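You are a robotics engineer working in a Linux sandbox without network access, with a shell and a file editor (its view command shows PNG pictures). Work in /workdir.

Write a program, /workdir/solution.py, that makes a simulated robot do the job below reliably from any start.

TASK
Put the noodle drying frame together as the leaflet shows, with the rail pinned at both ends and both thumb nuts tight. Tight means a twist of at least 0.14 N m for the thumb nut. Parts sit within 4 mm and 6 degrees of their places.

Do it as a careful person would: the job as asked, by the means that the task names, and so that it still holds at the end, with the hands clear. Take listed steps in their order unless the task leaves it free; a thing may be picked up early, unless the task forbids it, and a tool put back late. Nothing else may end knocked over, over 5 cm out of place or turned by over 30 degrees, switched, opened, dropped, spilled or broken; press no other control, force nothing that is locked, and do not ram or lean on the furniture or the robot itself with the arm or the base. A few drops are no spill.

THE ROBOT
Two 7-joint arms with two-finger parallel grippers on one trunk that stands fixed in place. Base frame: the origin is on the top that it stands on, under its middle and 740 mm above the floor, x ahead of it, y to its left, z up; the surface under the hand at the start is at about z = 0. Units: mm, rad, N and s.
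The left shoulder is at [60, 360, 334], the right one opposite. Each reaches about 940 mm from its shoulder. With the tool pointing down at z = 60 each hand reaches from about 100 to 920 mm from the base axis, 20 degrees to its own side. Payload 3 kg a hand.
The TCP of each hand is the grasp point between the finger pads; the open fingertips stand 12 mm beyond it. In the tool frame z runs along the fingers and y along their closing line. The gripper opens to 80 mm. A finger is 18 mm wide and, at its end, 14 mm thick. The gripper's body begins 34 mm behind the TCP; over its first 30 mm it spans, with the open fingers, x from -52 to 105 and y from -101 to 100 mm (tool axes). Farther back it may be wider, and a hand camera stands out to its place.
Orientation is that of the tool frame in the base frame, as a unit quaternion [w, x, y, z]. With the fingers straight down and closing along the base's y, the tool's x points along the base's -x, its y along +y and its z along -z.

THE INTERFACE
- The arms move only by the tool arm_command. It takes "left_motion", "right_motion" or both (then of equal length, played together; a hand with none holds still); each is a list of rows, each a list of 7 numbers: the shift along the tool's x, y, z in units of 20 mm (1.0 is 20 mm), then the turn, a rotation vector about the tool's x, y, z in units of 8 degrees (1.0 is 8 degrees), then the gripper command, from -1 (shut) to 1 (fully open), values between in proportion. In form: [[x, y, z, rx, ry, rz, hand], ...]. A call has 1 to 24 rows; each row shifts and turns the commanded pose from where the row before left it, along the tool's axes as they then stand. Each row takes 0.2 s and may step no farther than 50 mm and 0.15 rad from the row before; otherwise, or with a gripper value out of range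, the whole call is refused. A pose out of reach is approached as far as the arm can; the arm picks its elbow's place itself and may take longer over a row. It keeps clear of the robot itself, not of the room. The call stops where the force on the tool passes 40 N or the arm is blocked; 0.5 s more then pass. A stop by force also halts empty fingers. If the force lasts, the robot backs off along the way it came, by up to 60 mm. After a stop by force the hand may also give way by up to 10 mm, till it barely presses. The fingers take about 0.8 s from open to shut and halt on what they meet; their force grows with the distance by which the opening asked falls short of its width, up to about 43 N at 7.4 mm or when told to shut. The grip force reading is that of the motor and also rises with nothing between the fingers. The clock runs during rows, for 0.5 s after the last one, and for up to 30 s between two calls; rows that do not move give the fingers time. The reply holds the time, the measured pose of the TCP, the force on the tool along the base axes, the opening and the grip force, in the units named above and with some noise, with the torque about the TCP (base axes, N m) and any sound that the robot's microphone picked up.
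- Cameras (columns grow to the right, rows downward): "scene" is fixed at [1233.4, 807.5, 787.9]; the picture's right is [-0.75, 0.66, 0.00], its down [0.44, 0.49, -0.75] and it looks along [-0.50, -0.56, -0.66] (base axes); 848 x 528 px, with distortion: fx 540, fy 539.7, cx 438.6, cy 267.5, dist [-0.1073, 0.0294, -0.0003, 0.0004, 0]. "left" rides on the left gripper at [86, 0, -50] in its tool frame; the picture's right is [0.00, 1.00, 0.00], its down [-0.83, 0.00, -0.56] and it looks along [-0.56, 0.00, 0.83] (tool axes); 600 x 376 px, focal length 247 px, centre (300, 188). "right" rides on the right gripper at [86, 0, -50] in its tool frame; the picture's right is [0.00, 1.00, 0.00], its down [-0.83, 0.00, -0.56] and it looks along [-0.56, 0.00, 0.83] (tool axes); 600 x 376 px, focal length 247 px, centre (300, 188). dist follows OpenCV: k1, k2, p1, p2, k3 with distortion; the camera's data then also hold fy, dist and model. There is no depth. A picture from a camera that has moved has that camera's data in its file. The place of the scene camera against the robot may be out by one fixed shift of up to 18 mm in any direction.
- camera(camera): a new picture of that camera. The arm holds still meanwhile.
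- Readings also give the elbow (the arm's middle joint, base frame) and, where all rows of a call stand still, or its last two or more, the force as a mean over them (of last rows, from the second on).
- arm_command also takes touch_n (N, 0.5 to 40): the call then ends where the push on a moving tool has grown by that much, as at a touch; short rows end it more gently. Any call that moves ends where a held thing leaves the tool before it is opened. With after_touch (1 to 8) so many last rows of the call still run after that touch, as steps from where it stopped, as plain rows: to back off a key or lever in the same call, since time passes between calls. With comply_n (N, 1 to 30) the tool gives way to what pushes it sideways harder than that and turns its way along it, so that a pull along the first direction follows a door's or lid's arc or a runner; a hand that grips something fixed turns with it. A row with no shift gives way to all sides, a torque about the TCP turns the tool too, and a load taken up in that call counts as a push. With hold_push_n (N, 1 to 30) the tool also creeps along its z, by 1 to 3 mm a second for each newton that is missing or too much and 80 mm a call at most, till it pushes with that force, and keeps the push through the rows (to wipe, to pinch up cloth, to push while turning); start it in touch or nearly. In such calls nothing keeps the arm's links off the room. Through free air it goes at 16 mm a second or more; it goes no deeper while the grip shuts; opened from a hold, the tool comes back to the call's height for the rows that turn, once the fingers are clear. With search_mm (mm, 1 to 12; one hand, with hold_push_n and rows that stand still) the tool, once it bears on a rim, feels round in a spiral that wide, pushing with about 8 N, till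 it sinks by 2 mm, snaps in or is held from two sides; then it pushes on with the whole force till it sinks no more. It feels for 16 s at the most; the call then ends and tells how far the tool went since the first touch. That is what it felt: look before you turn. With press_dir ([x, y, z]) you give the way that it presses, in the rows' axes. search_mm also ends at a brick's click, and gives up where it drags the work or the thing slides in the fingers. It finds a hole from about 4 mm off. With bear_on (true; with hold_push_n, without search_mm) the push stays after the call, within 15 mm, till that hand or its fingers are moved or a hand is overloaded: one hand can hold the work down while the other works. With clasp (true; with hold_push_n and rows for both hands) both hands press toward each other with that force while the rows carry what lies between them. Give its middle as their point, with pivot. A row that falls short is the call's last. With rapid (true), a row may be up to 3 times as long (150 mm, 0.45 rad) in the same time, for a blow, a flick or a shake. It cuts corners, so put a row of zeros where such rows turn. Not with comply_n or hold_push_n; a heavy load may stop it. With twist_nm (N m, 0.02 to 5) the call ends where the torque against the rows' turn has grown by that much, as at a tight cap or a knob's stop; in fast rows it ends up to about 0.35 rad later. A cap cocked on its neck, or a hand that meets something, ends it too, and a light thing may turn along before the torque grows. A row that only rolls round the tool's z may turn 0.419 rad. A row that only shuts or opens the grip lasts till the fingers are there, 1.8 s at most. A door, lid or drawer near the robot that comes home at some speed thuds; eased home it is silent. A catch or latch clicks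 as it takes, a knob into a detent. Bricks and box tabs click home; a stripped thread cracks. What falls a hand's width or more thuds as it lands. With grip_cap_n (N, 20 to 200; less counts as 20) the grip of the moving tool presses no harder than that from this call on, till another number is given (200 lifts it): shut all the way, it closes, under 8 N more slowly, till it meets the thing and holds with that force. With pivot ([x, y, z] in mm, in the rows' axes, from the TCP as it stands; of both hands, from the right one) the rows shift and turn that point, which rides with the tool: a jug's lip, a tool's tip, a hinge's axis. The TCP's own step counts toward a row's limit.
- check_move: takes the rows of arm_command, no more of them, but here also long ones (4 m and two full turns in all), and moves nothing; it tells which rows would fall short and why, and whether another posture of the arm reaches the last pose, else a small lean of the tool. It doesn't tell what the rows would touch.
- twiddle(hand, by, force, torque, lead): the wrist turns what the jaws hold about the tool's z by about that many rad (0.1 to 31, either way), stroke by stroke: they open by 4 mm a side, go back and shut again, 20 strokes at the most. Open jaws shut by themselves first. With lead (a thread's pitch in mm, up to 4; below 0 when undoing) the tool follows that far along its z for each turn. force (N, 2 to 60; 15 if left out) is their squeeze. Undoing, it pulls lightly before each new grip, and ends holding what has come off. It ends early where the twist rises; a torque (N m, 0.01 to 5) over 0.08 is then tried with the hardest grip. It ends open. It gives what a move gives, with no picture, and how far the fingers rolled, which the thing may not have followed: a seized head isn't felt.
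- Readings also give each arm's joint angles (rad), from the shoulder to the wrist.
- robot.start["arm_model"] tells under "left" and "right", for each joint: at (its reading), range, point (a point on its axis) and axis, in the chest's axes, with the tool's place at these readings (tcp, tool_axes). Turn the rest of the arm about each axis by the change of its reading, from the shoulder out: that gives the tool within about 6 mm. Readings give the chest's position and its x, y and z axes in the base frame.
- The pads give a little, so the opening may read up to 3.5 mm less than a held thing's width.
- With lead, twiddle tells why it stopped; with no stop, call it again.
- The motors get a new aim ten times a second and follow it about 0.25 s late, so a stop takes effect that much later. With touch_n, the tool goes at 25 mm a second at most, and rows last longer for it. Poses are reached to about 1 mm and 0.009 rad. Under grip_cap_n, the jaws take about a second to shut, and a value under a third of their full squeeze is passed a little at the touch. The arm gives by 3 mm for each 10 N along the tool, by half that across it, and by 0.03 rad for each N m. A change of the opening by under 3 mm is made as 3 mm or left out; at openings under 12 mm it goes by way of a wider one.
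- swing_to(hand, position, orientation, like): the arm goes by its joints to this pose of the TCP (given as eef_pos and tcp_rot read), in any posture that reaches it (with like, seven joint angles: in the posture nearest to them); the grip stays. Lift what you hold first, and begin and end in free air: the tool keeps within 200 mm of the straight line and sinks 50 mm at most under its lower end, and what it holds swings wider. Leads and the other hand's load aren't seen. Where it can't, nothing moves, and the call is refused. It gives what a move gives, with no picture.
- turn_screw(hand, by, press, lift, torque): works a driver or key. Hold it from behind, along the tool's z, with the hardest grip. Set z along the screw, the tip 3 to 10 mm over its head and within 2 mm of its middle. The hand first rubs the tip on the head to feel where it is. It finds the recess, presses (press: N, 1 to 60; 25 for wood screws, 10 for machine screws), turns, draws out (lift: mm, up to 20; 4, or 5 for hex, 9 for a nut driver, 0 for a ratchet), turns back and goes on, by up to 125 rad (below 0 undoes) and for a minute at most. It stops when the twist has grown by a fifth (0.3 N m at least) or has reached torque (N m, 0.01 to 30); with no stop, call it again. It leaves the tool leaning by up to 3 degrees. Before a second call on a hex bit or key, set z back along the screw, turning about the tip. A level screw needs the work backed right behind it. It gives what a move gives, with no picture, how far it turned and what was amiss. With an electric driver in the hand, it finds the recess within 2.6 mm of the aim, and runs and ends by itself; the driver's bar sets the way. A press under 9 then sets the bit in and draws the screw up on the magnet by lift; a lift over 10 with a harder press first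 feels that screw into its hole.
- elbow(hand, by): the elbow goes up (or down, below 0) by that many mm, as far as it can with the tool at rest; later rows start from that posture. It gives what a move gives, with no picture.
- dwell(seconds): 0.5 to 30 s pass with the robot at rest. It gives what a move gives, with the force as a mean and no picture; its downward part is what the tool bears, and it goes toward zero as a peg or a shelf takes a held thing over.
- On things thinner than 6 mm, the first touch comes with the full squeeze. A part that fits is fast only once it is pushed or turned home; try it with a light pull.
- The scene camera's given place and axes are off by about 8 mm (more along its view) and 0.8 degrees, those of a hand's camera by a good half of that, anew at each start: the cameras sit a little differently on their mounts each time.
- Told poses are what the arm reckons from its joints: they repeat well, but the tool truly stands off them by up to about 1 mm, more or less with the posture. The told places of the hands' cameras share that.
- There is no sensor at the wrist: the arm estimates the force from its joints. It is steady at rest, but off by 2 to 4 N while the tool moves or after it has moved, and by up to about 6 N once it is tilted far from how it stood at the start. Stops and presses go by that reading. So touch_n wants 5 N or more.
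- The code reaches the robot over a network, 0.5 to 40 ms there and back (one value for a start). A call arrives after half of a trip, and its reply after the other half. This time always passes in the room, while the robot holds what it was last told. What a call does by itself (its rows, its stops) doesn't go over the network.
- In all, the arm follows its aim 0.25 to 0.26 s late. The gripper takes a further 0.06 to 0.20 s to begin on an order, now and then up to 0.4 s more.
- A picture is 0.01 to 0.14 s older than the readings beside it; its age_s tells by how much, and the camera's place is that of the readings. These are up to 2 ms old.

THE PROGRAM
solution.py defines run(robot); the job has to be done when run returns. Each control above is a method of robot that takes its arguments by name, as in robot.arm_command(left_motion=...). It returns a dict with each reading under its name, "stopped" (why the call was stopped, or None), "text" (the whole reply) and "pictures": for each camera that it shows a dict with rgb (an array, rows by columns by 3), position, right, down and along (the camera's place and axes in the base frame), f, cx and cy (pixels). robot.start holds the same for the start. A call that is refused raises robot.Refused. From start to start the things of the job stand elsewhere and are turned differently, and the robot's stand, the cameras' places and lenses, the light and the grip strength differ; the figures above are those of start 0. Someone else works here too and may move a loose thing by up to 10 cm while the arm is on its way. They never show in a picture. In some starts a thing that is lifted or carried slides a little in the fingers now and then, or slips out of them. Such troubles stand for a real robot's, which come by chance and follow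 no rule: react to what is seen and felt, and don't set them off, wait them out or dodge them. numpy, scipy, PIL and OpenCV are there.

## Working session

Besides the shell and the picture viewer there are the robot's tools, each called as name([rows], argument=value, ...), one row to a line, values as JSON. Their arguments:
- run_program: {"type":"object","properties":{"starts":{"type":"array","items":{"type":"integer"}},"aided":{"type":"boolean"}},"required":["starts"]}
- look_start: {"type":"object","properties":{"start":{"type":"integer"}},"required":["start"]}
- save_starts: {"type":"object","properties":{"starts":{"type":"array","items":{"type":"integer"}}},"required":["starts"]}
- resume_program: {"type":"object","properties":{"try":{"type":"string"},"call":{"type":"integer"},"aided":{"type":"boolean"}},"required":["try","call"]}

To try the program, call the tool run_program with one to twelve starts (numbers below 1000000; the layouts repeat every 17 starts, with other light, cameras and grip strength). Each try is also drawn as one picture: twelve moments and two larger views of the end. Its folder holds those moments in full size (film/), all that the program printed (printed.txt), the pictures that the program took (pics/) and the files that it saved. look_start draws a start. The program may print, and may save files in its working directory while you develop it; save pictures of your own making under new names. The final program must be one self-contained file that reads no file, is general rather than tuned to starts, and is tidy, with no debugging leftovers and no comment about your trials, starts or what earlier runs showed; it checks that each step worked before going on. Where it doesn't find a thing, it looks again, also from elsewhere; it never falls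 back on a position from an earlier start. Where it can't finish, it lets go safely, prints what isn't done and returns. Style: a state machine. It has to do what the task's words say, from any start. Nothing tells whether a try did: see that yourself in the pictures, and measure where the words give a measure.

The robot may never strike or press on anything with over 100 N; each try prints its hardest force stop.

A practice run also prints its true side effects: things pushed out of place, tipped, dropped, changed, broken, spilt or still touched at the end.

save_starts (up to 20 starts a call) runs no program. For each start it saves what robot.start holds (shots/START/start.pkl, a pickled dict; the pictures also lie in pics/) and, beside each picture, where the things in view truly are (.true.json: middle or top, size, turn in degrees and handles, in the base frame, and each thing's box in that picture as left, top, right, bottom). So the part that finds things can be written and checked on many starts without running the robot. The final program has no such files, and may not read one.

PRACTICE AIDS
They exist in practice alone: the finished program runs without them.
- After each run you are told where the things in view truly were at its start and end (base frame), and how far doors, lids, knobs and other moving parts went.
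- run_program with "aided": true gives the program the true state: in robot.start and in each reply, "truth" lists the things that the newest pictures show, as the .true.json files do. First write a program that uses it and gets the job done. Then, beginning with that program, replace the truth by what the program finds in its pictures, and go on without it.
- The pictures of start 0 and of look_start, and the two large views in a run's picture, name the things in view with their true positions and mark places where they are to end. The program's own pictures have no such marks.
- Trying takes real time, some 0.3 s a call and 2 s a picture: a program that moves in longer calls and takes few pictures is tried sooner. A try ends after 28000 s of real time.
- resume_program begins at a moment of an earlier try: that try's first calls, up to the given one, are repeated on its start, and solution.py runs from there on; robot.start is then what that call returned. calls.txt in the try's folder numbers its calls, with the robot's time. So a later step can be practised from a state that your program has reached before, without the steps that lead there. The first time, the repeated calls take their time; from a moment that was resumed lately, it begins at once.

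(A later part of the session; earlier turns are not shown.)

```bash
cd /workdir && cat src/c_fitting.py src/d_finding.py
```

```text
# ----------------------------------------------------------------------------
# Fitting the models to pictures
# ----------------------------------------------------------------------------

def camera_pose(picture):
    axes = np.array([picture["right"], picture["down"], picture["along"]], float).T
    u, _, v = np.linalg.svd(axes)
    return pose(u @ v, picture["position"])


def sample(image, pixels):
    """Interpolated values of an image at pixel positions of any shape."""
    flat = np.asarray(pixels, np.float32).reshape(-1, 2)
    padded = np.pad(flat, ((0, -len(flat) % 256 or 256), (0, 0))).reshape(-1, 256, 2)
    values = cv2.remap(image, padded, None, cv2.INTER_LINEAR, borderMode=cv2.BORDER_CONSTANT)
    return values.reshape(-1, *image.shape[2:])[:len(flat)].reshape(*np.shape(pixels)[:-1], *image.shape[2:])


class View:
    """A picture with its camera, the hands' poses at that time and the robot's bulk."""

    def __init__(self, picture, mount, tools, bulk):
        self.rgb = np.asarray(picture["rgb"])[..., :3]
        self.mount, self.tools, self.bulk = mount, tools, bulk
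        self.focal = np.array([picture["f"], picture.get("fy", picture["f"])], float)
        self.centre = np.array([picture["cx"], picture["cy"]], float) - 0.5
        self.distortion = np.array(picture.get("dist", np.zeros(5)), float)
        self.size = np.array(self.rgb.shape[1::-1])
        self.smooth = cv2.GaussianBlur(self.rgb.astype(np.float32), (0, 0), 0.6)
        self.table_colour = None
        self.cache = {}

    @property
    def camera(self):
        return self.mount.world(self.tools)

    def project(self, points, camera=None):
        """Pixels of points; those outside the field of view land far off the picture."""
        local = carry(inverse(self.camera if camera is None else camera), points)
        n = local[..., :2] / np.maximum(local[..., 2:], 1e-3)
        r2 = (n * n).sum(-1, keepdims=True)
        if self.distortion.any():
            k1, k2, p1, p2, k3 = self.distortion
            a, b, r2 = n[..., :1], n[..., 1:], np.minimum(r2, 1.6)
            n = n * (1 + r2 * (k1 + r2 * (k2 + r2 * k3))) + np.concatenate(
                [2 * p1 * a * b + p2 * (r2 + 2 * a * a), p1 * (r2 + 2 * b * b) + 2 * p2 * a * b], -1)
        return np.clip(n * self.focal + self.centre, -9000, 9000)

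    def inside(self, pixels, border=3):
        return ((pixels > border) & (pixels < self.size - 1 - border)).all(-1)

    def edge_field(self, blur):
        """The picture's edges as vectors at twice their angle, spread over blur pixels."""
        level = max(0, round(2 * np.log2(blur)))
        if level not in self.cache:
            gx, gy = (cv2.Sobel(self.smooth, cv2.CV_32F, *order, scale=1 / 8) for order in ((1, 0), (0, 1)))
            field = np.dstack([(gx * gx - gy * gy).sum(2), (2 * gx * gy).sum(2)])
            field /= (np.linalg.norm(field, axis=2) + (self.smooth.mean(2) + 20) / 2.5)[..., None]
            self.cache[level] = cv2.GaussianBlur(field, (0, 0), 2 ** (level / 2)) * 2 ** (level / 2)
        return self.cache[level]

    def visible_edges(self, part, others):
        """The part's edge points that this view should show, with their places in it."""
        T, camera = part.world(self.tools), self.camera
        eye = carry(inverse(T), camera[:3, 3])
        points, tangents, outward, convex, rim = part.shape.outline(eye)
        pixels = self.project(carry(T, points), camera)
        keep = self.inside(pixels)
        keep[keep] = ~part.shape.solid.grown(-0.1).hide(points[keep] + 0.25 * outward[keep], eye)
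        screens = Boxes.joined([self.bulk] + [o.shape.solid.grown(0.7).moved(o.world(self.tools))
                                              for o in others if o is not part])
        keep[keep] = ~screens.hide(carry(T, points[keep]), camera[:3, 3])
        points, tangents, outward, pixels = points[keep], tangents[keep], outward[keep], pixels[keep]
        along = self.project(carry(T, points + tangents), camera) - pixels
        normals = unit(along)[:, ::-1] * (1, -1)
        away = self.project(carry(T, points + outward), camera) - pixels
        normals *= np.where((normals * away).sum(1) < 0, -1, 1)[:, None]
        weights = np.clip(np.linalg.norm(along, axis=1) * Shape.STEP / 5, 0.05, 1)
        return SimpleNamespace(points=points, pixels=pixels, normals=normals, weights=weights,
                               convex=convex[keep], rim=rim[keep])

    def match(self, part, others, reach):
        """For each clear model edge point, the picture's edge within reach (pixels)."""
        e = self.visible_edges(part, others)
        keep = e.convex.copy()
        if len(e.points) > 1:
            i, j = cKDTree(e.pixels).query_pairs(6, output_type="ndarray").T
            across = np.abs(((e.pixels[i] - e.pixels[j]) * e.normals[i]).sum(1))
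            twins = (across > 0.5) & (across < 2.6) & (np.abs((e.normals[i] * e.normals[j]).sum(1)) > 0.985)
            keep[i[twins]] = keep[j[twins]] = False
        points, pixels, normals = e.points[keep], e.pixels[keep], e.normals[keep]
        offsets = np.arange(-reach - 1.5, reach + 1.51, 0.5)
        line = pixels[:, None] + offsets[None, :, None] * normals[:, None]
        sideways = (normals[:, ::-1] * (1, -1))[:, None]
        profile = sum(sample(self.smooth, line + k * sideways) for k in (-1.5, -0.5, 0.5, 1.5)) / 4
        slope = np.linalg.norm(profile[:, 2:] - profile[:, :-2], axis=2)
        slope /= np.sqrt((profile[:, 1:-1].mean(2) + 20) / 120)
        middle, offsets = slope[:, 1:-1], offsets[2:-2]
        peaks = (middle >= slope[:, :-2]) & (middle > slope[:, 2:]) & (middle > 4)
        merit = peaks * np.sqrt(np.minimum(middle, 40)) * np.exp(-0.5 * (offsets / reach) ** 2)
        rows, best = np.arange(len(points)), merit.argmax(1)
        low, top, high = (slope[rows, best + k] for k in range(3))
        found = offsets[best] + 0.25 * (high - low) / np.maximum(2 * top - low - high, 1e-3)
        hit = merit[rows, best] > 0
        return SimpleNamespace(view=self, part=part, points=points, normals=normals, hit=hit,
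                               targets=pixels + np.where(hit, found, 0)[:, None] * normals,
                               errors=np.where(hit, found, np.inf), weights=e.weights[keep],
                               trust=hit * e.weights[keep] * np.minimum(top / 12, 1))


def pivot_of(node):
    """The point that a node turns about when it is corrected, in its parent's axes."""
    if not isinstance(node, Part) or isinstance(node.parent, Part):
        return node.local[:3, 3].copy()
    return np.zeros(3) if isinstance(node.parent, str) else carry(node.local, node.shape.middle())


def search(views, part, others, spans):
    """Tries the part all over the spans (three lengths, three angles, either way)
    and leaves it where its edges lie best on those of the views."""
    radius = np.linalg.norm(part.shape.edges[:, :3] - carry(inverse(part.local), pivot_of(part)), axis=1).max()
    scale = np.r_[1, 1, 1, np.full(3, np.radians(radius))]
    spans = np.array(spans) * scale
    step = 2.0
    while np.prod(2 * np.floor(spans / step + 0.3) + 1) > 2500:
        step *= 1.2
    while True:
        grid = np.array(list(itertools.product(*[np.arange(-n, n + 1) for n in np.floor(spans / step + 0.3)])))
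        grid = grid * step / scale
        turns, pivot = Rotation.from_rotvec(grid[:, 3:], degrees=True).as_matrix(), pivot_of(part)
        score = -1e-6 * (grid ** 2).sum(1)
        for view in views:
            e = view.visible_edges(part, others)
            pick = np.flatnonzero(e.convex)
            every = len(pick) // 130 + 1
            pick = pick[::every]
            if len(pick) < 4:
                continue
            T = part.world(view.tools)
            points = (carry(part.local, e.points[pick]) - pivot) @ turns.transpose(0, 2, 1) + pivot + grid[:, None, :3]
            pixels = view.project(points, part.local @ inverse(T) @ view.camera)
            distance = length(carry(T, e.points.mean(0)) - view.camera[:3, 3])
            field = sample(view.edge_field(0.55 * step * view.focal[0] / distance), pixels)
            nx, ny = e.normals[pick].T
            score += (field * np.c_[nx * nx - ny * ny, 2 * nx * ny]).sum(2) @ e.weights[pick] * every
        best = score.argmax()
        part.local = about(pivot, pose(turns[best], grid[best, :3])) @ part.local
        if step <= 2.0:
            return
        spans, step = np.minimum(spans, 1.2 * step), max(step / 2.4, 2.0)


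def twist_rows(node, pivot, tools, points, gradients):
    """How residuals change with a node's shift and turn in its parent's axes."""
    parent = node.world(tools) @ inverse(node.local)
    g = gradients @ parent[:3, :3]
    return np.hstack([g, np.cross(carry(inverse(parent), points) - pivot, g)])


def fit(views, parts, free, others=(), reaches=(4, 2.5, 1.5), given=None):
    """Moves the free nodes till the parts' edges lie on those in the views.

    free gives for each node how far it may be off: three lengths and three angles,
    in its parent's axes. Edges are matched anew within each of the reaches (pixels),
    unless matches are given. Returns for each part the share of its edges that were
    met and their amount, and for each node how well it is now known."""
    nodes = list(free)
    slot = {node: slice(6 * k, 6 * k + 6) for k, node in enumerate(nodes)}
    first = {node: node.local.copy() for node in nodes}
    pivot = {node: pivot_of(node) for node in nodes}
    stiffness = np.concatenate([np.r_[s[:3], np.radians(s[3:])] for s in free.values()]) ** -2.0
    screens = list(parts) + [o for o in others if o not in parts]
    for reach in reaches:
        matches = given or [view.match(part, screens, reach) for view in views for part in parts]
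        for scale in (reach / 2, reach / 3, reach / 4):
            H, b = np.diag(stiffness), np.zeros(len(stiffness))
            for node in nodes:
                moved = node.local @ inverse(first[node])
                b[slot[node]] = np.r_[carry(moved, pivot[node]) - pivot[node], spin_of(moved)]
            b *= stiffness
            for m in matches:
                if not m.hit.any():
                    continue
                view, camera = m.view, m.view.camera
                points = carry(m.part.world(view.tools), m.points)
                local = carry(inverse(camera), points)
                errors = ((view.project(points, camera) - m.targets) * m.normals).sum(1)
                g = m.normals * view.focal / local[:, 2:]
                g = np.c_[g, -(g * local[:, :2]).sum(1) / local[:, 2]] @ camera[:3, :3].T
                J = np.zeros((len(points), len(b)))
                for sign, owner in ((1, m.part), (-1, view.mount)):
                    for node in owner.chain(view.tools):
                        if node in slot:
                            J[:, slot[node]] += sign * twist_rows(node, pivot[node], view.tools, points, g)
                w = m.trust / (1 + (errors / scale) ** 2) / 0.8 ** 2
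                H += J.T @ (J * w[:, None])
                b += J.T @ (w * errors)
            step = -np.linalg.solve(H, b)
            for node in nodes:
                s = step[slot[node]]
                node.local = about(pivot[node], pose(spin(s[3:]), s[:3])) @ node.local
    spread = np.sqrt(np.diag(np.linalg.inv(H)))
    result = SimpleNamespace(share={}, amount={}, matches=matches,
                             spread={n: np.r_[spread[slot[n]][:3], np.degrees(spread[slot[n]][3:])] for n in nodes})
    for part in parts:
        own = [m for m in matches if m.part is part]
        result.amount[part] = sum(m.weights[np.abs(m.errors) < 1.0].sum() for m in own)
        result.share[part] = result.amount[part] / max(sum(m.weights.sum() for m in own), 1e-6)
    return result
# ----------------------------------------------------------------------------
# Finding things in pictures
# ----------------------------------------------------------------------------

# Ranges of redness, blueness and brightness (see colour_logs), each less the table's
COLOURS = {
    "table": ((-0.2, 0.17), (-0.15, 0.13), (-1.3, 1.0)),
    "brown": ((0.45, 1.0), (-0.27, 0.2), (-1.9, 0.3)),
    "pale": ((0.25, 0.7), (-0.29, 0.04), (-0.9, 1.0)),
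    "red": ((0.72, 3.0), (0.24, 2.0), (-2.7, 0.2)),
    "brass": ((0.08, 0.8), (-2.0, -0.23), (-1.6, 1.2)),
    "blue": ((-0.4, 0.3), (0.15, 1.0), (-2.2, 0.0)),
}
WOOD = {"brown", "pale"}

# How each kind of thing can rest, the usual ways first
RESTS = {
    "plank": [pose()],
    "upright": [shift(0, 0, 8) @ turn(Y, 90) @ shift(0, 0, -85), shift(0, 0, 23) @ turn(X, 90) @ shift(0, 0, -85)],
    "rail": [shift(0, 0, 10), shift(0, 0, 10) @ turn(X, 90)],
    "arm": [pose(), shift(0, 0, 14) @ turn(Y, 90) @ shift(0, 0, -11), shift(0, 0, ARM_TOP) @ turn(Y, 180)],
    "pin": [shift(0, 0, SHANK + 1), shift(0, 0, 9) @ turn(Y, 90), shift(0, 0, 20) @ turn(Y, 180)],
    "nut": [pose(), shift(0, 0, 12.4) @ turn(Y, 90) @ shift(0, 0, -8)],
    "rod": [shift(0, 0, 16), shift(0, 0, ROD_RADIUS)],
    "block": [pose()],
}
FLAT = (8, 8, 0.3, 0.1, 0.1, 4)       # leeway of a thing that lies on the table
ROUGH = (10, 10, 10, 0.8, 0.8, 4)     # the same, as an uncorrected camera sees it
CONVINCING = 0.63                     # least merit of a thing that counts as seen


def colour_logs(view):
    red, green, blue = np.log(view.smooth + 4).transpose(2, 0, 1)
    return np.dstack([red - green, blue + red / 2 - 1.5 * green, green])


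def table_colour(view):
    """The commonest blue-green colour in a view."""
    logs = colour_logs(view)[::3, ::3].reshape(-1, 3)
    logs = logs[(logs[:, 0] < -0.05) & (logs[:, 1] < -0.05) & (logs[:, 1] > -0.45)]
    return np.median(logs, axis=0) if len(logs) > 2000 else None


def colour_map(view, colour):
    """How well each pixel fits a colour, from 0 to 1."""
    if colour not in view.cache:
        logs = colour_logs(view) - view.table_colour
        low, high = np.array(COLOURS[colour]).T
        depth = np.minimum(logs - low, high - logs) / (0.08, 0.08, 0.3)
        view.cache[colour] = np.clip(depth.min(2) + 0.5, 0, 1).astype(np.float32)
    return view.cache[colour]


def corners(boxes):
    signs = np.array(list(itertools.product(both(1), repeat=3)))
    return np.array([carry(T, signs * (half + radius))
                     for T, half, radius in zip(boxes.poses, boxes.halves, boxes.radii)]).reshape(-1, 8, 3)


def silhouette(view, boxes):
    """The pixels that boxes cover."""
    mask, camera = np.zeros(view.rgb.shape[:2], np.uint8), view.camera
    for box in corners(boxes):
        depth = carry(inverse(camera), box)[:, 2]
        if depth.max() > 10:
            front, back = box[depth > 10], box[depth <= 10]
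            a, b = depth[depth > 10, None], depth[None, depth <= 10]
            cut = front[:, None] + ((a - 10) / (a - b))[..., None] * (back[None] - front[:, None])
            pixels = view.project(np.vstack([front, cut.reshape(-1, 3)]), camera)
            cv2.fillConvexPoly(mask, cv2.convexHull(np.round(pixels).astype(np.int32)), 1)
    return mask


def ground(region, cell, height=0.0):
    """A grid of points over ((x0, x1), (y0, y1)), indexed by y and x."""
    x, y = np.meshgrid(*[np.arange(low, high, cell) for low, high in region])
    return np.dstack([x, y, np.full_like(x, height)])


def guesses(view, shape, rest, region, known, count):
    """Poses within a region at which a patch of the thing's colour has its outline."""
    box = corners(shape.hull.moved(rest))
    if shape.kind == "pin" and abs(rest[2, 2]) > 0.5:
        box = box[1:]
    low, high = box.min((0, 1)), box.max((0, 1))
    size = (high - low)[:2].max()
    cell = 2.0 if size < 100 else 3.0
    reach = int((np.abs([low[:2], high[:2]]).max() * 1.15 + 30) / cell)
    points = ground([(a - reach * cell, b + reach * cell) for a, b in region], cell, (low[2] + high[2]) / 2)
    pixels = view.project(points)
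    alike = [p for p in known if p.kind == "leaflet" or p.shape.colour == shape.colour or WOOD >= {p.shape.colour, shape.colour}]
    hidden = silhouette(view, Boxes.joined([view.bulk] + [p.shape.solid.grown(2).moved(p.world(view.tools)) for p in alike]))
    seen = sample(1 - hidden.astype(np.float32), pixels)
    patch = sample(colour_map(view, shape.colour), pixels) * seen
    sight = view.camera[:3, 3] - points[patch > 0.5].mean(0) if (patch > 0.5).any() else Z
    smear = min(length(sight[:2]) / max(sight[2], 1), 1.5) * (high[2] - low[2]) / 2
    round_about = size < 30 and abs(rest[2, 2]) > 0.5
    best, yaws = None, None
    for yaw in [0] if round_about else np.arange(0, 360 if shape.kind == "pin" else 180, min(1300 / size, 30)):
        inner = np.zeros((2 * reach + 1,) * 2, np.uint8)
        for b in box:
            outline = carry(turn(Z, yaw), b)[:, :2] / cell + reach
            cv2.fillConvexPoly(inner, cv2.convexHull(np.round(outline * 16).astype(np.int32)), 1, shift=4)
        away = cv2.distanceTransform(1 - inner, cv2.DIST_L2, 3) * cell
        halo = (away > smear + 1) & (away < smear + 10)
        template = (inner / inner.sum() - 1.0 * halo / halo.sum()).astype(np.float32)
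        score = cv2.matchTemplate(patch, template, cv2.TM_CCORR)
        score = cv2.GaussianBlur(score, (0, 0), 1.0)
        if best is None:
            best, yaws = score, np.zeros(score.shape)
        else:
            yaws[score > best] = yaw
            best = np.maximum(best, score)
    found = []
    spacing = int(max((high - low)[:2].min() / 2, 12) / cell) * 2 + 1
    peaks = np.argwhere((best >= cv2.dilate(best, np.ones((spacing, spacing), np.uint8))) & (best > 0.25))
    for row, column in sorted(peaks.tolist(), key=lambda p: -best[p[0], p[1]])[:count]:
        x, y, _ = points[row + reach, column + reach]
        found.append((best[row, column], shift(x, y, 0) @ turn(Z, yaws[row, column]) @ rest))
    return found


def leaflet_guess(views, region):
    """The pose at which the leaflet's outline has the table outside it and none inside."""
    edges = SHAPES["leaflet"].edges[::16]
    outward = unit(edges[:, 6:9] + edges[:, 9:12])
    yaws = np.arange(-40, 41, 5)
    for cell in (24, 8, 3):
        spots = ground(region, cell).reshape(-1, 1, 3)
        scores = np.zeros((len(yaws), len(spots)))
        for (k, yaw), view in itertools.product(enumerate(yaws), views):
            out, inner = (view.project(spots + carry(turn(Z, yaw), edges[:, :3] + s * cell * outward)) for s in (1, -1))
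            table = colour_map(view, "table")
            scores[k] += ((sample(table, out) - 1.5 * sample(table, inner)) * view.inside(inner)).sum(1)
        k, spot = np.unravel_index(scores.argmax(), scores.shape)
        region = [(middle - 2 * cell, middle + 2 * cell) for middle in spots[spot, 0, :2]]
        best = shift(spots[spot, 0]) @ turn(Z, yaws[k])
        yaws = yaws[k] + np.arange(-3, 4) * cell / 14
    return best


def colour_fit(views, part, others):
    """How much of the part's bulk shows its colour, less what spills over its outline
    (0 to 1), and the largest share of the part that one view shows."""
    filled, spilt, shown = [np.zeros(0)], [np.zeros(1)], 0.0
    for view in views:
        T, eye = part.world(view.tools), view.camera[:3, 3]
        near = [o.shape.solid.grown(1).moved(o.world(view.tools)) for o in others if o is not part]
        points = carry(T, part.shape.inner_points())
        pixels = view.project(points)
        clear = view.inside(pixels)
        clear[clear] = ~Boxes.joined([view.bulk] + near).hide(points[clear], eye)
        if clear.mean() < 0.15:
            continue
        shown, colour = max(shown, clear.mean()), colour_map(view, part.shape.colour)
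        filled.append(sample(colour, pixels[clear]))
        e = view.visible_edges(part, others)
        beside = (e.pixels + e.normals * (2 + 2.5 * view.focal[0] / length(T[:3, 3] - eye)))[e.rim]
        taken = silhouette(view, Boxes.joined(near + [part.shape.solid.moved(T)]))
        spilt.append(sample(colour, beside[sample(taken, beside) == 0]))
    filled = np.concatenate(filled)
    return filled.sum() / max(len(filled), 1) * (1 - np.concatenate(spilt).mean()), shown


def merit(views, part, others, leeway):
    """Fits a part to the views and tells how convincing it is there, from 0 to 1."""
    share = fit(views, [part], {part: leeway}, others).share[part]
    return float(np.sqrt(share * colour_fit(views, part, others)[0]))


def find(kind, views, known, region, count=1, rests=None, leeway=FLAT):
    """Up to count things of a kind that lie within a region, the most convincing first."""
    shape, trials = SHAPES[kind], []
    doubt = {"plank": 45, "pin": 8, "nut": 8, "rod": 10}.get(kind, 16)
    spans = (doubt, doubt, leeway[2], 0, 0, {"pin": 15, "nut": 0, "rod": 2.5}.get(kind, 5))
    for rest in rests or RESTS[kind]:
        seeds = [(score, T, view) for view in views
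                 for score, T in guesses(view, shape, rest, region, known, count + 2)]
        tried = []
        for _, T, view in sorted(seeds, key=lambda seed: -seed[0]):
            if len(tried) > 2 * count + 2 or any(length(T[:3, 3] - t[:3, 3]) < 7 for t in tried):
                continue
            tried.append(T)
            for flip in (0, 180) if kind == "upright" else (0,):
                part = Part(kind, about(carry(T, (0, 0, SHOULDER / 2)), turn(Z, flip)) @ T)
                search([view], part, known, spans)
                trials.append((merit(views, part, known, leeway), part))
    found = []
    for score, part in sorted(trials, key=lambda trial: -trial[0]):
        part.score, bulk = score, part.shape.hull.moved(part.local)
        if score > CONVINCING and all(bulk.gaps(o.shape.hull.moved(o.local)).min() > -4 for o in found):
            found.append(part)
    if 0 < len(found) < count:
        found += find(kind, views, known + found, region, count - len(found), rests, leeway)
    return found[:count]


def around(T, radius):
    return [(middle - radius, middle + radius) for middle in T[:2, 3]]


def calibrate(views, plank, others):
    """Corrects the cameras' mounts so that all views agree about the plank."""
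    matches = []
    for view in views:
        seen = Part("plank", plank.local)
        search([view], seen, others, (30, 30, 16, 0, 0, 2))
        result = fit([view], [seen], {seen: ROUGH}, others, (5, 4, 2.5, 1.5))
        if result.share[seen] > 0.7:
            result.matches[0].part = plank
            matches += result.matches
    if matches:
        fit(views, [plank], {plank: FLAT, **camera_leeway(views)}, others, (40, 12, 4, 1.5), matches)
    return {m.view for m in matches}


def camera_leeway(views):
    free = {}
    for view in views:
        if view.mount.parent:
            free[view.mount] = (6, 6, 6, 0.6, 0.6, 0.6)
            free[view.tools[view.mount.parent]] = (0.5, 0.5, 0.5, 0.08, 0.08, 0.08)
        else:
            free[view.mount] = (15, 15, 15, 0.9, 0.9, 0.9)
    return free
```

```bash
cd /workdir && cat src/e_arm.py src/f_hands.py src/g_cell.py
```

```text
# ----------------------------------------------------------------------------
# The arms: kinematics, bulk and paths
# ----------------------------------------------------------------------------

DOWN = pose(np.diag([-1.0, 1.0, -1.0]))
OPEN = 80.0


def fingers(opening):
    g = opening / 2
    return Boxes.spanning(*[(both(x), (side * (g + y0), side * (g + y1)), z) for side in both(1)
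                            for x, y0, y1, z in ((9, 0, 14, (-6, 12)), (10, 6, 20, (-16, -6)),
                                                 (10.5, 11, 26, (-36, -16)))])


def palm(hand):
    """The hand without its fingers, padded by the room that it is to be given."""
    knob = (-48, 48 if hand == "left" else -48, -130)
    return Boxes.joined([
        Boxes.spanning((both(20), both(102), (-120, -34)), rounded=6),
        Boxes.spanning(((-52, -28), both(16), (-82, -45))),
        Boxes([shift(87, 0, -66) @ turn(Y, -34)], [(14, 14, 14)]),
        Boxes.capsule((20, 0, -92), (80, 0, -72), 7),
        Boxes.spanning((both(44), both(44), (-185, -95)), rounded=28),
        Boxes.capsule((0, 0, -134), knob, 26)]).grown(3)


class Arm:
    LEVERS = np.array([800, 800, 500, 600, 330, 330, 200.0])

    def __init__(self, start, hand):
        model = start["arm_model"][hand]
        chest = pose(np.array(start["chest axes"], float).T, start["chest position"])
        self.hand = hand
        self.rest = np.array(model["at"], float)
        self.low, self.high = np.array(model["range"], float).T
        self.points = carry(chest, model["point"])
        self.axes = unit(np.array(model["axis"], float) @ chest[:3, :3].T)
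        self.crosses = np.array([np.cross(np.eye(3), a) for a in self.axes])
        self.tool = chest @ pose(Rotation.from_matrix(np.array(model["tool_axes"]).T).as_matrix(), model["tcp"])
        self.palm = palm(hand)
        self.links = self.link_capsules()
        self.base = Boxes.capsule(self.points[0], self.points[0] * (1, 1, 0), 100)
        self.random = np.random.default_rng(0)

    def link_capsules(self):
        """(joint, capsules) of the links, as they stand at the model's own readings."""
        shoulder, _, upper, elbow, wrist, _, flange = self.points
        up, forward = unit(upper - shoulder), -self.axes[4] * np.sign(self.axes[4] @ (elbow - wrist))
        tool_z = self.tool[:3, 2]
        out = unit(flange - wrist - tool_z * ((flange - wrist) @ tool_z))
        side = np.cross(out, tool_z)
        hinge = np.cross(unit(elbow - upper), -up)
        head = wrist + 88 * out
        layout = [(1, shoulder, upper - 90 * up, 64),
                  (2, upper - 90 * up, elbow + 45 * hinge, 62), (2, elbow - 60 * hinge, elbow + 60 * hinge, 58),
                  (3, elbow - 45 * hinge, wrist - 290 * forward, 60),
                  (4, wrist - 290 * forward, wrist - 200 * forward + 10 * side, 57),
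                  (4, wrist - 190 * forward + 40 * side, wrist - 90 * forward + 85 * side, 44),
                  (4, wrist - 90 * forward + 85 * side, wrist + 85 * side, 46),
                  (4, wrist - 5 * side, wrist + 80 * side, 54),
                  (5, wrist, head - 10 * tool_z, 52), (5, head + 10 * tool_z, head - 38 * tool_z, 48)]
        return [(joint, Boxes.capsule(a, b, radius + 8)) for joint, a, b, radius in layout]

    def motions(self, q):
        """How each link has moved from the model's posture: (..., 7, 4, 4)."""
        angle = (np.asarray(q, float) - self.rest)[..., None, None]
        R = np.eye(3) + np.sin(angle) * self.crosses + (1 - np.cos(angle)) * (self.crosses @ self.crosses)
        G = np.zeros(R.shape[:-2] + (4, 4))
        G[..., :3, :3], G[..., 3, 3] = R, 1
        G[..., :3, 3] = self.points - (R @ self.points[..., None])[..., 0]
        for j in range(1, 7):
            G[..., j, :, :] = G[..., j - 1, :, :] @ G[..., j, :, :]
        return G

    def forward(self, q):
        return self.motions(q)[..., 6, :, :] @ self.tool

    def jacobian(self, q):
        """The tool's poses and Jacobians, with lengths in units of 300 mm."""
        G = self.motions(q)
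        T = G[:, 6] @ self.tool
        axes = (G[..., :3, :3] @ self.axes[..., None])[..., 0]
        points = (G[..., :3, :3] @ self.points[..., None])[..., 0] + G[..., :3, 3]
        J = np.concatenate([np.cross(axes, T[:, None, :3, 3] - points) / 300, axes], axis=2)
        return T, J.transpose(0, 2, 1)

    def solve(self, targets, q, rounds):
        """Joint angles for the target poses, found from q, and which of them were reached."""
        q, busy = q.copy(), np.arange(len(q))
        for _ in range(rounds):
            T, J = self.jacobian(q[busy])
            turned = Rotation.from_matrix(targets[busy, :3, :3] @ T[:, :3, :3].transpose(0, 2, 1))
            error = np.hstack([(targets[busy, :3, 3] - T[:, :3, 3]) / 300, turned.as_rotvec()])
            size = np.linalg.norm(error, axis=1)
            far = size > 1e-3
            busy, J, error, size = busy[far], J[far], error[far], size[far, None, None]
            if not len(busy):
                break
            damped = J @ J.transpose(0, 2, 1) + np.eye(6) * (1e-4 + 0.05 * np.minimum(size, 1))
            step = (J.transpose(0, 2, 1) @ np.linalg.solve(damped, error[..., None]))[..., 0]
            step /= np.maximum(np.abs(step).max(1, keepdims=True) / 0.5, 1)
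            q[busy] = np.clip(q[busy] + step, self.low + 0.05, self.high - 0.05)
        reached = np.ones(len(q), bool)
        reached[busy] = False
        return q, reached

    def seeds(self, targets, count):
        way = targets[:, :2, 3] - self.points[0, :2]
        bearing = np.arctan2(way[:, 1], way[:, 0]) * self.axes[0, 2]
        q = np.tile([0, 0.5, 0, 1.8, 0, 0.8, 0], (len(targets), count, 1))
        swivel = self.random.uniform(-1, 1, count)
        q[..., 0], q[..., 2] = bearing[:, None] - 0.8 * swivel, swivel
        q[..., 4] = self.random.permutation(np.linspace(-2.2, 2.2, count))
        q[..., 6] = self.random.permutation(np.linspace(self.low[6] + 0.6, self.high[6] - 0.6, count))
        return q

    def link_bulk(self, q):
        G = self.motions(q)
        return Boxes.joined([boxes.moved(G[..., joint, :, :]) for joint, boxes in self.links])

    def hand_bulk(self, opening, load=Boxes()):
        return Boxes.joined([self.palm, fingers(opening), load])

    def bulk(self, q, hand_bulk):
        return Boxes.joined([self.link_bulk(q), hand_bulk.moved(self.forward(q))])

    def strain(self, q):
        """How awkward postures are: near a joint's limit, stretched out or near singular."""
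        room = np.minimum(q - self.low, self.high - q)
        J = self.jacobian(q)[1]
        agility = np.sqrt(np.maximum(np.linalg.eigvalsh(J @ J.transpose(0, 2, 1))[:, 0], 0))
        cost = (12 * (np.maximum(0.55 - room, 0) ** 2).sum(1) + 4 * np.maximum(1.1 - q[:, 3], 0) ** 2
                + 0.25 * q[:, 2] ** 2 + 0.05 * q[:, 4] ** 2 + 40 * np.maximum(0.25 - agility, 0) ** 2)
        return np.where((room.min(1) < 0.15) | (q[:, 3] < 0.68) | (agility < 0.05), np.inf, cost)

    def postures(self, routes, obstacles, near=None, tries=14):
        """For routes (n, waypoints, 4, 4) of the tool: the cost of the best way to
        follow each (inf if there is none) and its joint angles at the waypoints."""
        count, steps = routes.shape[:2]
        seeds = self.seeds(routes[:, 0], tries)
        if near is not None:
            seeds[:, 0] = near
        owner = np.repeat(np.arange(count), tries)
        q, cost = np.zeros((len(owner), steps, 7)), np.zeros(len(owner))
        alive, last = np.arange(len(owner)), seeds.reshape(-1, 7)
        for k in range(steps):
            if not len(alive):
                break
            found, reached = self.solve(routes[owner[alive], k], last, 15 if k else 35)
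            if k:
                reached &= np.abs(found - last).max(1) < 0.9
            alive, last = alive[reached], found[reached]
            if len(alive):
                cost[alive] = np.maximum(cost[alive], self.strain(last))
                fine = np.isfinite(cost[alive])
                alive, last = alive[fine], last[fine]
                q[alive, k] = last
        total = np.full(len(owner), np.inf)
        if len(alive):
            gap = self.link_bulk(q[alive]).gaps(obstacles, 35).min((1, 2))
            total[alive] = np.where(gap > 0, cost[alive] + (1 - gap / 35) ** 2 * 1.5, np.inf)
            if near is not None:
                total[alive] += 0.04 * ((q[alive, 0] - near) ** 2).sum(1)
        best = total.reshape(count, tries).argmin(1) + np.arange(count) * tries
        return total[best], q[best]

    def path(self, start, goal, hand_bulk, obstacles, margin=16.0):
        """Joint waypoints from start to goal that keep clear of the obstacles, or None."""
        levers = self.LEVERS + np.linalg.norm(hand_bulk.poses[:, :3, 3], axis=1).max() * (np.arange(7) > 3) * 0.5

        def gaps(q):
            bulk = self.bulk(q, hand_bulk)
            gap = bulk.gaps(obstacles, margin)
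            own = len(self.links)
            gap[:, own:] = np.minimum(gap[:, own:], hand_bulk.moved(self.forward(q)).gaps(self.base, margin))
            return gap

        ends = gaps(np.array([start, goal]))

        def free(a, b):
            q = np.linspace(a, b, int(length((b - a) * levers) / 14) + 2)
            need = np.minimum(margin, np.minimum(*[
                gap + 0.08 * np.maximum(np.linalg.norm((q - end) * levers, axis=1, keepdims=True) - 10, 0)
                for gap, end in zip(ends, (start, goal))])) - 0.5
            return all((gaps(q[k::4]) >= need[k::4]).all() for k in range(min(4, len(q))))

        def raised(q, by):
            found, reached = self.solve((shift(0, 0, by) @ self.forward(q))[None], q[None], 25)
            return found[0] if reached[0] else q + (0, -by / 700, 0, 0, 0, 0, 0)

        def shortened(points):
            result, k = [points[0]], 0
            while k < len(points) - 1:
                k = next(j for j in range(len(points) - 1, k, -1) if j == k + 1 or free(points[k], points[j]))
                result.append(points[k])
            return result

        if free(start, goal):
            return [start, goal]
        heights = self.forward(np.array([start, goal]))[:, 2, 3]
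        for level in (heights.max(), *(h for h in (120, 200, 280, 360, 440) if h > heights.max() + 20)):
            a, b = (raised(q, level - h) for q, h in zip((start, goal), heights))
            middle = (a + b) / 2
            middle = raised(middle, max(0, level - self.forward(middle)[2, 3]))
            points = [start, a, middle, b, goal]
            if all(free(*leg) for leg in zip(points, points[1:])):
                return shortened(points)
        trees = [[start]], [[goal]]
        for k in range(400):
            aim = np.clip(start + (goal - start) * self.random.random() + self.random.normal(0, 0.6, 7),
                          self.low + 0.2, self.high - 0.2)
            grown, other = trees[k % 2], trees[1 - k % 2]
            branch = min(grown, key=lambda b: length((b[-1] - aim) * levers))
            step = aim - branch[-1]
            aim = branch[-1] + step * min(1, self.random.uniform(60, 400) / length(step * levers))
            if free(branch[-1], aim):
                grown.append(branch + [aim])
                meeting = min(other, key=lambda b: length((b[-1] - aim) * levers))
                if free(aim, meeting[-1]):
                    points = grown[-1] + meeting[::-1]
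                    return shortened(points[::-1] if k % 2 else points)
        return None
# ----------------------------------------------------------------------------
# The hands: readings and moves
# ----------------------------------------------------------------------------

class Trouble(Exception):
    """A step did not work out."""


def tool_turn(yaw, tilt):
    """The tool pointing down, tilted about its closing line and turned about the
    vertical. With a tilt above 0 the camera swings down and looks flatter."""
    return turn(Z, yaw) @ turn(Y, -tilt) @ DOWN


def between(waypoints, step, degrees):
    """Poses that lead through the waypoints by steps no larger than these."""
    poses = [waypoints[0]]
    for a, b in zip(waypoints, waypoints[1:]):
        distance, angle = apart(a, b)
        count = max(1, int(np.ceil(max(distance / step, angle / degrees))))
        poses += [blend(a, b, (k + 1) / count) for k in range(count)]
    return poses


class Hand:
    def __init__(self, robot, name, report):
        self.robot, self.name, self.report = robot, name, report
        self.arm = Arm(robot.start, name)
        self.read(robot.start)
        self.aim = self.pose                # the commanded pose
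        self.opening = self.gap             # the commanded opening
        self.told_mount = inverse(self.pose) @ camera_pose(robot.start["pictures"][name])
        self.mount = Node(self.told_mount, name)
        self.side = 1 if name == "left" else -1
        self.load, self.parked = None, False

    def read(self, reply):
        def reading(key):
            return np.array(reply[f"{self.name}_{key}"], float)

        self.pose = pose(Rotation.from_quat(np.roll(reading("tcp_rot"), -1)).as_matrix(), reading("eef_pos"))
        self.joints, self.force, self.moment = reading("joint angles"), reading("ft_force"), reading("moment")
        self.gap = float(reading("finger_gap"))

    def call(self, control, **arguments):
        reply = getattr(self.robot, control)(**arguments)
        self.report(reply)
        distance, angle = apart(self.aim, self.pose)
        if reply["stopped"] or distance > 6 or angle > 3:
            self.aim = self.pose
        return reply

    def load_bulk(self):
        return self.load.shape.hull.moved(self.load.local) if self.load else Boxes()

    def hand_bulk(self):
        return self.arm.hand_bulk(self.gap, self.load_bulk())

    def bulk(self):
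        return self.arm.bulk(self.joints, self.hand_bulk())

    def glide(self, *targets, step=30.0, rest=0, **options):
        """Straight moves of the tool through the targets; tells why they stopped, if they did."""
        poses = between([self.aim, *targets], step, min(step / 5 + 1, 7.5))
        poses += poses[-1:] * rest
        for first in range(0, len(poses) - 1, 24):
            chunk = poses[first:first + 25]
            moves = [inverse(a) @ b for a, b in zip(chunk, chunk[1:])]
            rows = [np.r_[m[:3, 3] / 20, np.degrees(spin_of(m)) / 8, self.opening / 40 - 1].tolist() for m in moves]
            self.aim = chunk[-1]
            stopped = self.call("arm_command", **{f"{self.name}_motion": rows}, **options)["stopped"]
            if stopped:
                return stopped
        return None

    def set_fingers(self, opening):
        self.opening = float(np.clip(opening, 0, OPEN))
        self.glide(self.aim, rest=1)

    def swing(self, joints, target=None):
        """One move by the joints, cut into legs where the tool would stray or sink."""
        track = self.arm.forward(np.linspace(self.joints, joints, 17))[:, :3, 3]
        stray = np.linalg.norm(track - np.linspace(track[0], track[-1], 17), axis=1).max()
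        if stray > 150 or track[:, 2].min() < track[[0, -1], 2].min() - 35:
            self.swing((self.joints + joints) / 2)
            return self.swing(joints, target)
        self.aim = self.arm.forward(joints) if target is None else target
        orientation = np.roll(Rotation.from_matrix(self.aim[:3, :3]).as_quat(), 1)
        try:
            reply = self.call("swing_to", hand=self.name, position=self.aim[:3, 3].tolist(),
                              orientation=orientation.tolist(), like=np.asarray(joints).tolist())
        except self.robot.Refused as refusal:
            self.aim = self.pose
            raise Trouble(f"the {self.name} arm would not swing: {refusal}") from None
        if reply["stopped"]:
            raise Trouble(f"the {self.name} arm was stopped: {reply['stopped']}")
# ----------------------------------------------------------------------------
# The workplace: what stands where, looking at it and moving among it
# ----------------------------------------------------------------------------

KIT = {"block": 1, "upright": 2, "rail": 1, "arm": 2, "rod": 6, "pin": 2, "nut": 2}
REACH = ((150, 980), (-800, 900))    # the part of the table that is searched
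TABLE = Boxes.spanning(((-900, 1600), both(1600), (-200, 0)))
BEHIND = Boxes.spanning(((-900, 120), both(190), (0, 1100)), ((-900, -60), both(1600), (0, 220)))


def slab(height):
    """Stands for all things on the table up to a height, till they are found."""
    return Boxes.spanning(((170, 1600), both(1600), (0, height)))


def slanted(azimuth, slant):
    """A direction that is slanted from straight down toward an azimuth."""
    return carry(tool_turn(azimuth, slant), Z)


class Workplace:
    def __init__(self, robot):
        self.robot = robot
        self.hands = {name: Hand(robot, name, self.read) for name in HANDS}
        self.scene_mount = Node(camera_pose(robot.start["pictures"]["scene"]))
        self.table_colours = {}
        self.parts, self.plank = [], None
        self.unseen = slab(270)
        self.bare_table = np.zeros(ground(REACH, 4).shape[:2], bool)

    def read(self, reply):
        for hand in self.hands.values():
            hand.read(reply)

    def other(self, hand):
        return next(h for h in self.hands.values() if h is not hand)

    def tools(self):
        return {name: Node(hand.pose) for name, hand in self.hands.items()}

    def loose(self, kind=None):
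        return [p for p in self.parts if p.parent is None and p.kind in KIT and kind in (None, p.kind)]

    def missing(self, kind):
        return KIT[kind] - sum(p.kind == kind for p in self.parts)

    # -- moving about

    def obstacles(self, ignoring=()):
        """Everything that stands still: the table, the back of the robot and what is not held."""
        standing = [p for p in self.parts if p not in ignoring and not isinstance(p.parent, str)]
        return Boxes.joined([TABLE, BEHIND, self.unseen] + [p.shape.hull.moved(p.world()) for p in standing])

    def obstacles_for(self, hand):
        other = self.other(hand)
        return Boxes.joined([self.obstacles(), other.bulk().grown(8), other.arm.base])

    def travel(self, hand, joints, target):
        """Takes an arm through free air to a posture."""
        hand.parked = False
        for _ in range(4):
            path = hand.arm.path(hand.joints, joints, hand.hand_bulk(), self.obstacles_for(hand))
            if path is None:
                break
            for waypoint in path[1:-1]:
                hand.swing(waypoint)
                if np.abs(hand.joints - waypoint).max() > 0.1:
                    break
            else:
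                return hand.swing(joints, target)
        raise Trouble(f"no clear way for the {hand.name} arm")

    def go_to_best(self, hand, targets, costs, margin=20):
        """Takes the tool to the cheapest of the poses that it can hold with this much room."""
        targets, obstacles = np.array(targets), self.obstacles_for(hand)
        room = hand.hand_bulk().moved(targets).gaps(obstacles, margin + 15).min(1)
        costs = np.where(room >= margin, np.array(costs) + (margin + 15 - room) / 30, np.inf)
        order = [k for k in np.argsort(costs) if np.isfinite(costs[k])]
        for first in range(0, len(order), 48):
            batch = order[first:first + 48]
            strain, joints = hand.arm.postures(targets[batch, None], obstacles, hand.joints, 8)
            best = np.argmin(strain + costs[batch])
            if np.isfinite(strain[best]):
                return self.travel(hand, joints[best, 0], targets[batch[best]])
        raise Trouble(f"no room for the {hand.name} hand")

    def park(self, hand):
        if not hand.parked:
            targets = [shift(330, hand.side * 720, 380) @ tool_turn(yaw, 0) for yaw in range(0, 360, 45)]
            self.go_to_best(hand, targets, np.zeros(len(targets)))
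            hand.parked = True

    # -- looking

    def picture(self, camera):
        picture = self.robot.camera(camera=camera)["pictures"][camera]
        mount, bulk = self.scene_mount, []
        for name, hand in self.hands.items():
            if name == camera:
                hand.pose, mount = camera_pose(picture) @ inverse(hand.told_mount), hand.mount
            else:
                bulk += [hand.arm.link_bulk(hand.joints).grown(-6), hand.arm.palm.moved(hand.pose), hand.arm.base]
            bulk.append(fingers(hand.gap).grown(1.5).moved(hand.pose))
        view = View(picture, mount, self.tools(), Boxes.joined(bulk))
        colour = table_colour(view)
        if colour is not None:
            self.table_colours[camera] = colour
        view.table_colour = self.table_colours.get(camera, next(iter(self.table_colours.values()), np.zeros(3)))
        return view

    def view_of(self, hand, point, directions, distance, cost=lambda tool: 0.0):
        """A picture of a point from a hand's camera, along one of the directions."""
        targets = [shift(point) @ aligned(-Z, direction) @ turn(Z, roll) @ DOWN @ shift(0, 0, -distance)
                   @ inverse(hand.mount.local) for direction in directions for roll in range(0, 360, 30)]
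        self.go_to_best(hand, targets, [cost(tool) for tool in targets])
        return self.picture(hand.name)

    def view_from_above(self, hand, point, distance):
        directions = [-Z] + [slanted(azimuth, slant) for slant in (20, 40) for azimuth in range(0, 360, 45)]
        return self.view_of(hand, point, directions, distance,
                            lambda tool: angle_between((tool @ hand.mount.local)[:3, 2], -Z) / 10)

    def survey(self):
        """Looks the table over, corrects the cameras and finds the things."""
        for hand in self.hands.values():
            hand.glide(shift(0, 0, max(0, 380 - hand.pose[2, 3])) @ hand.pose, step=45)
        views = []
        for hand in self.hands.values():
            self.park(self.other(hand))
            views += [self.view_from_above(hand, (600, hand.side * y, 0), 430) for y in (170, 500)]
        leaflet = Part("leaflet", leaflet_guess(views, ((100, 800), both(600))))
        planks = [p for view in views for p in find("plank", [view], [leaflet], REACH, leeway=ROUGH)]
        if not planks:
            raise Trouble("the plank is not in view")
        seen = max(planks, key=lambda p: p.score).local
        plank = Part("plank", shift(*seen[:2, 3], 0) @ turn(Z, heading(seen[:3, 0]) % 180))
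        self.parts, self.unseen = [leaflet], slab(60)
        close = []
        for hand in reversed(self.hands.values()):
            self.park(self.other(hand))
            for _ in range(3):
                turns = [v.tools[hand.name].local for v in views + close if v.mount is hand.mount]
                close.append(self.view_of(hand, plank.local[:3, 3], [slanted(a, 28) for a in range(0, 360, 45)], 270,
                                          lambda tool: sum(max(0, 80 - apart(tool, t)[1]) for t in turns) / 15))
            if hand.side < 0:
                self.park(hand)
                views.append(self.picture("scene"))
        agreeing = calibrate(views + close, plank, [leaflet])
        if any(sum(v.mount is hand.mount for v in agreeing) < 2 for hand in self.hands.values()):
            raise Trouble("the cameras do not agree about the plank")
        fit(views + close, [leaflet], {leaflet: FLAT}, [plank], (10, 6, 3, 1.5))
        self.parts, self.plank = [leaflet, plank], plank
        for kind in KIT:
            self.parts += find(kind, views, self.parts, REACH, KIT[kind], RESTS[kind][:2 if kind == "pin" else 1])
        things = self.parts[1:]
        fit(views + close, things, {**dict.fromkeys(things, FLAT), **camera_leeway(views + close)}, self.parts)
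        for view in views:
            self.bare_table |= sample(colour_map(view, "table"), view.project(ground(REACH, 4))) > 0.5
        self.unseen = Boxes()

    def check_loose(self, views, near=None):
        """Follows up the loose things that the views show; tells which ones are gone."""
        gone = []
        for part in self.loose():
            if near is not None and length(part.local[:2, 3] - near[:2]) > 330:
                continue
            if colour_fit(views, part, self.parts)[1] > 0.45:
                before = part.local
                if merit(views, part, self.parts, (2, 2, 0.3, 0.1, 0.1, 1.5)) < 0.5:
                    gone.append(part)
                if part in gone or not any(v.mount.parent for v in views):
                    part.local = before
        self.parts = [p for p in self.parts if p not in gone]
        return gone

    def find_missing(self, views, region=REACH):
        for kind in KIT:
            if self.missing(kind):
                self.parts += find(kind, views, self.parts, region, self.missing(kind))
        return not any(self.missing(kind) for kind in KIT)
```

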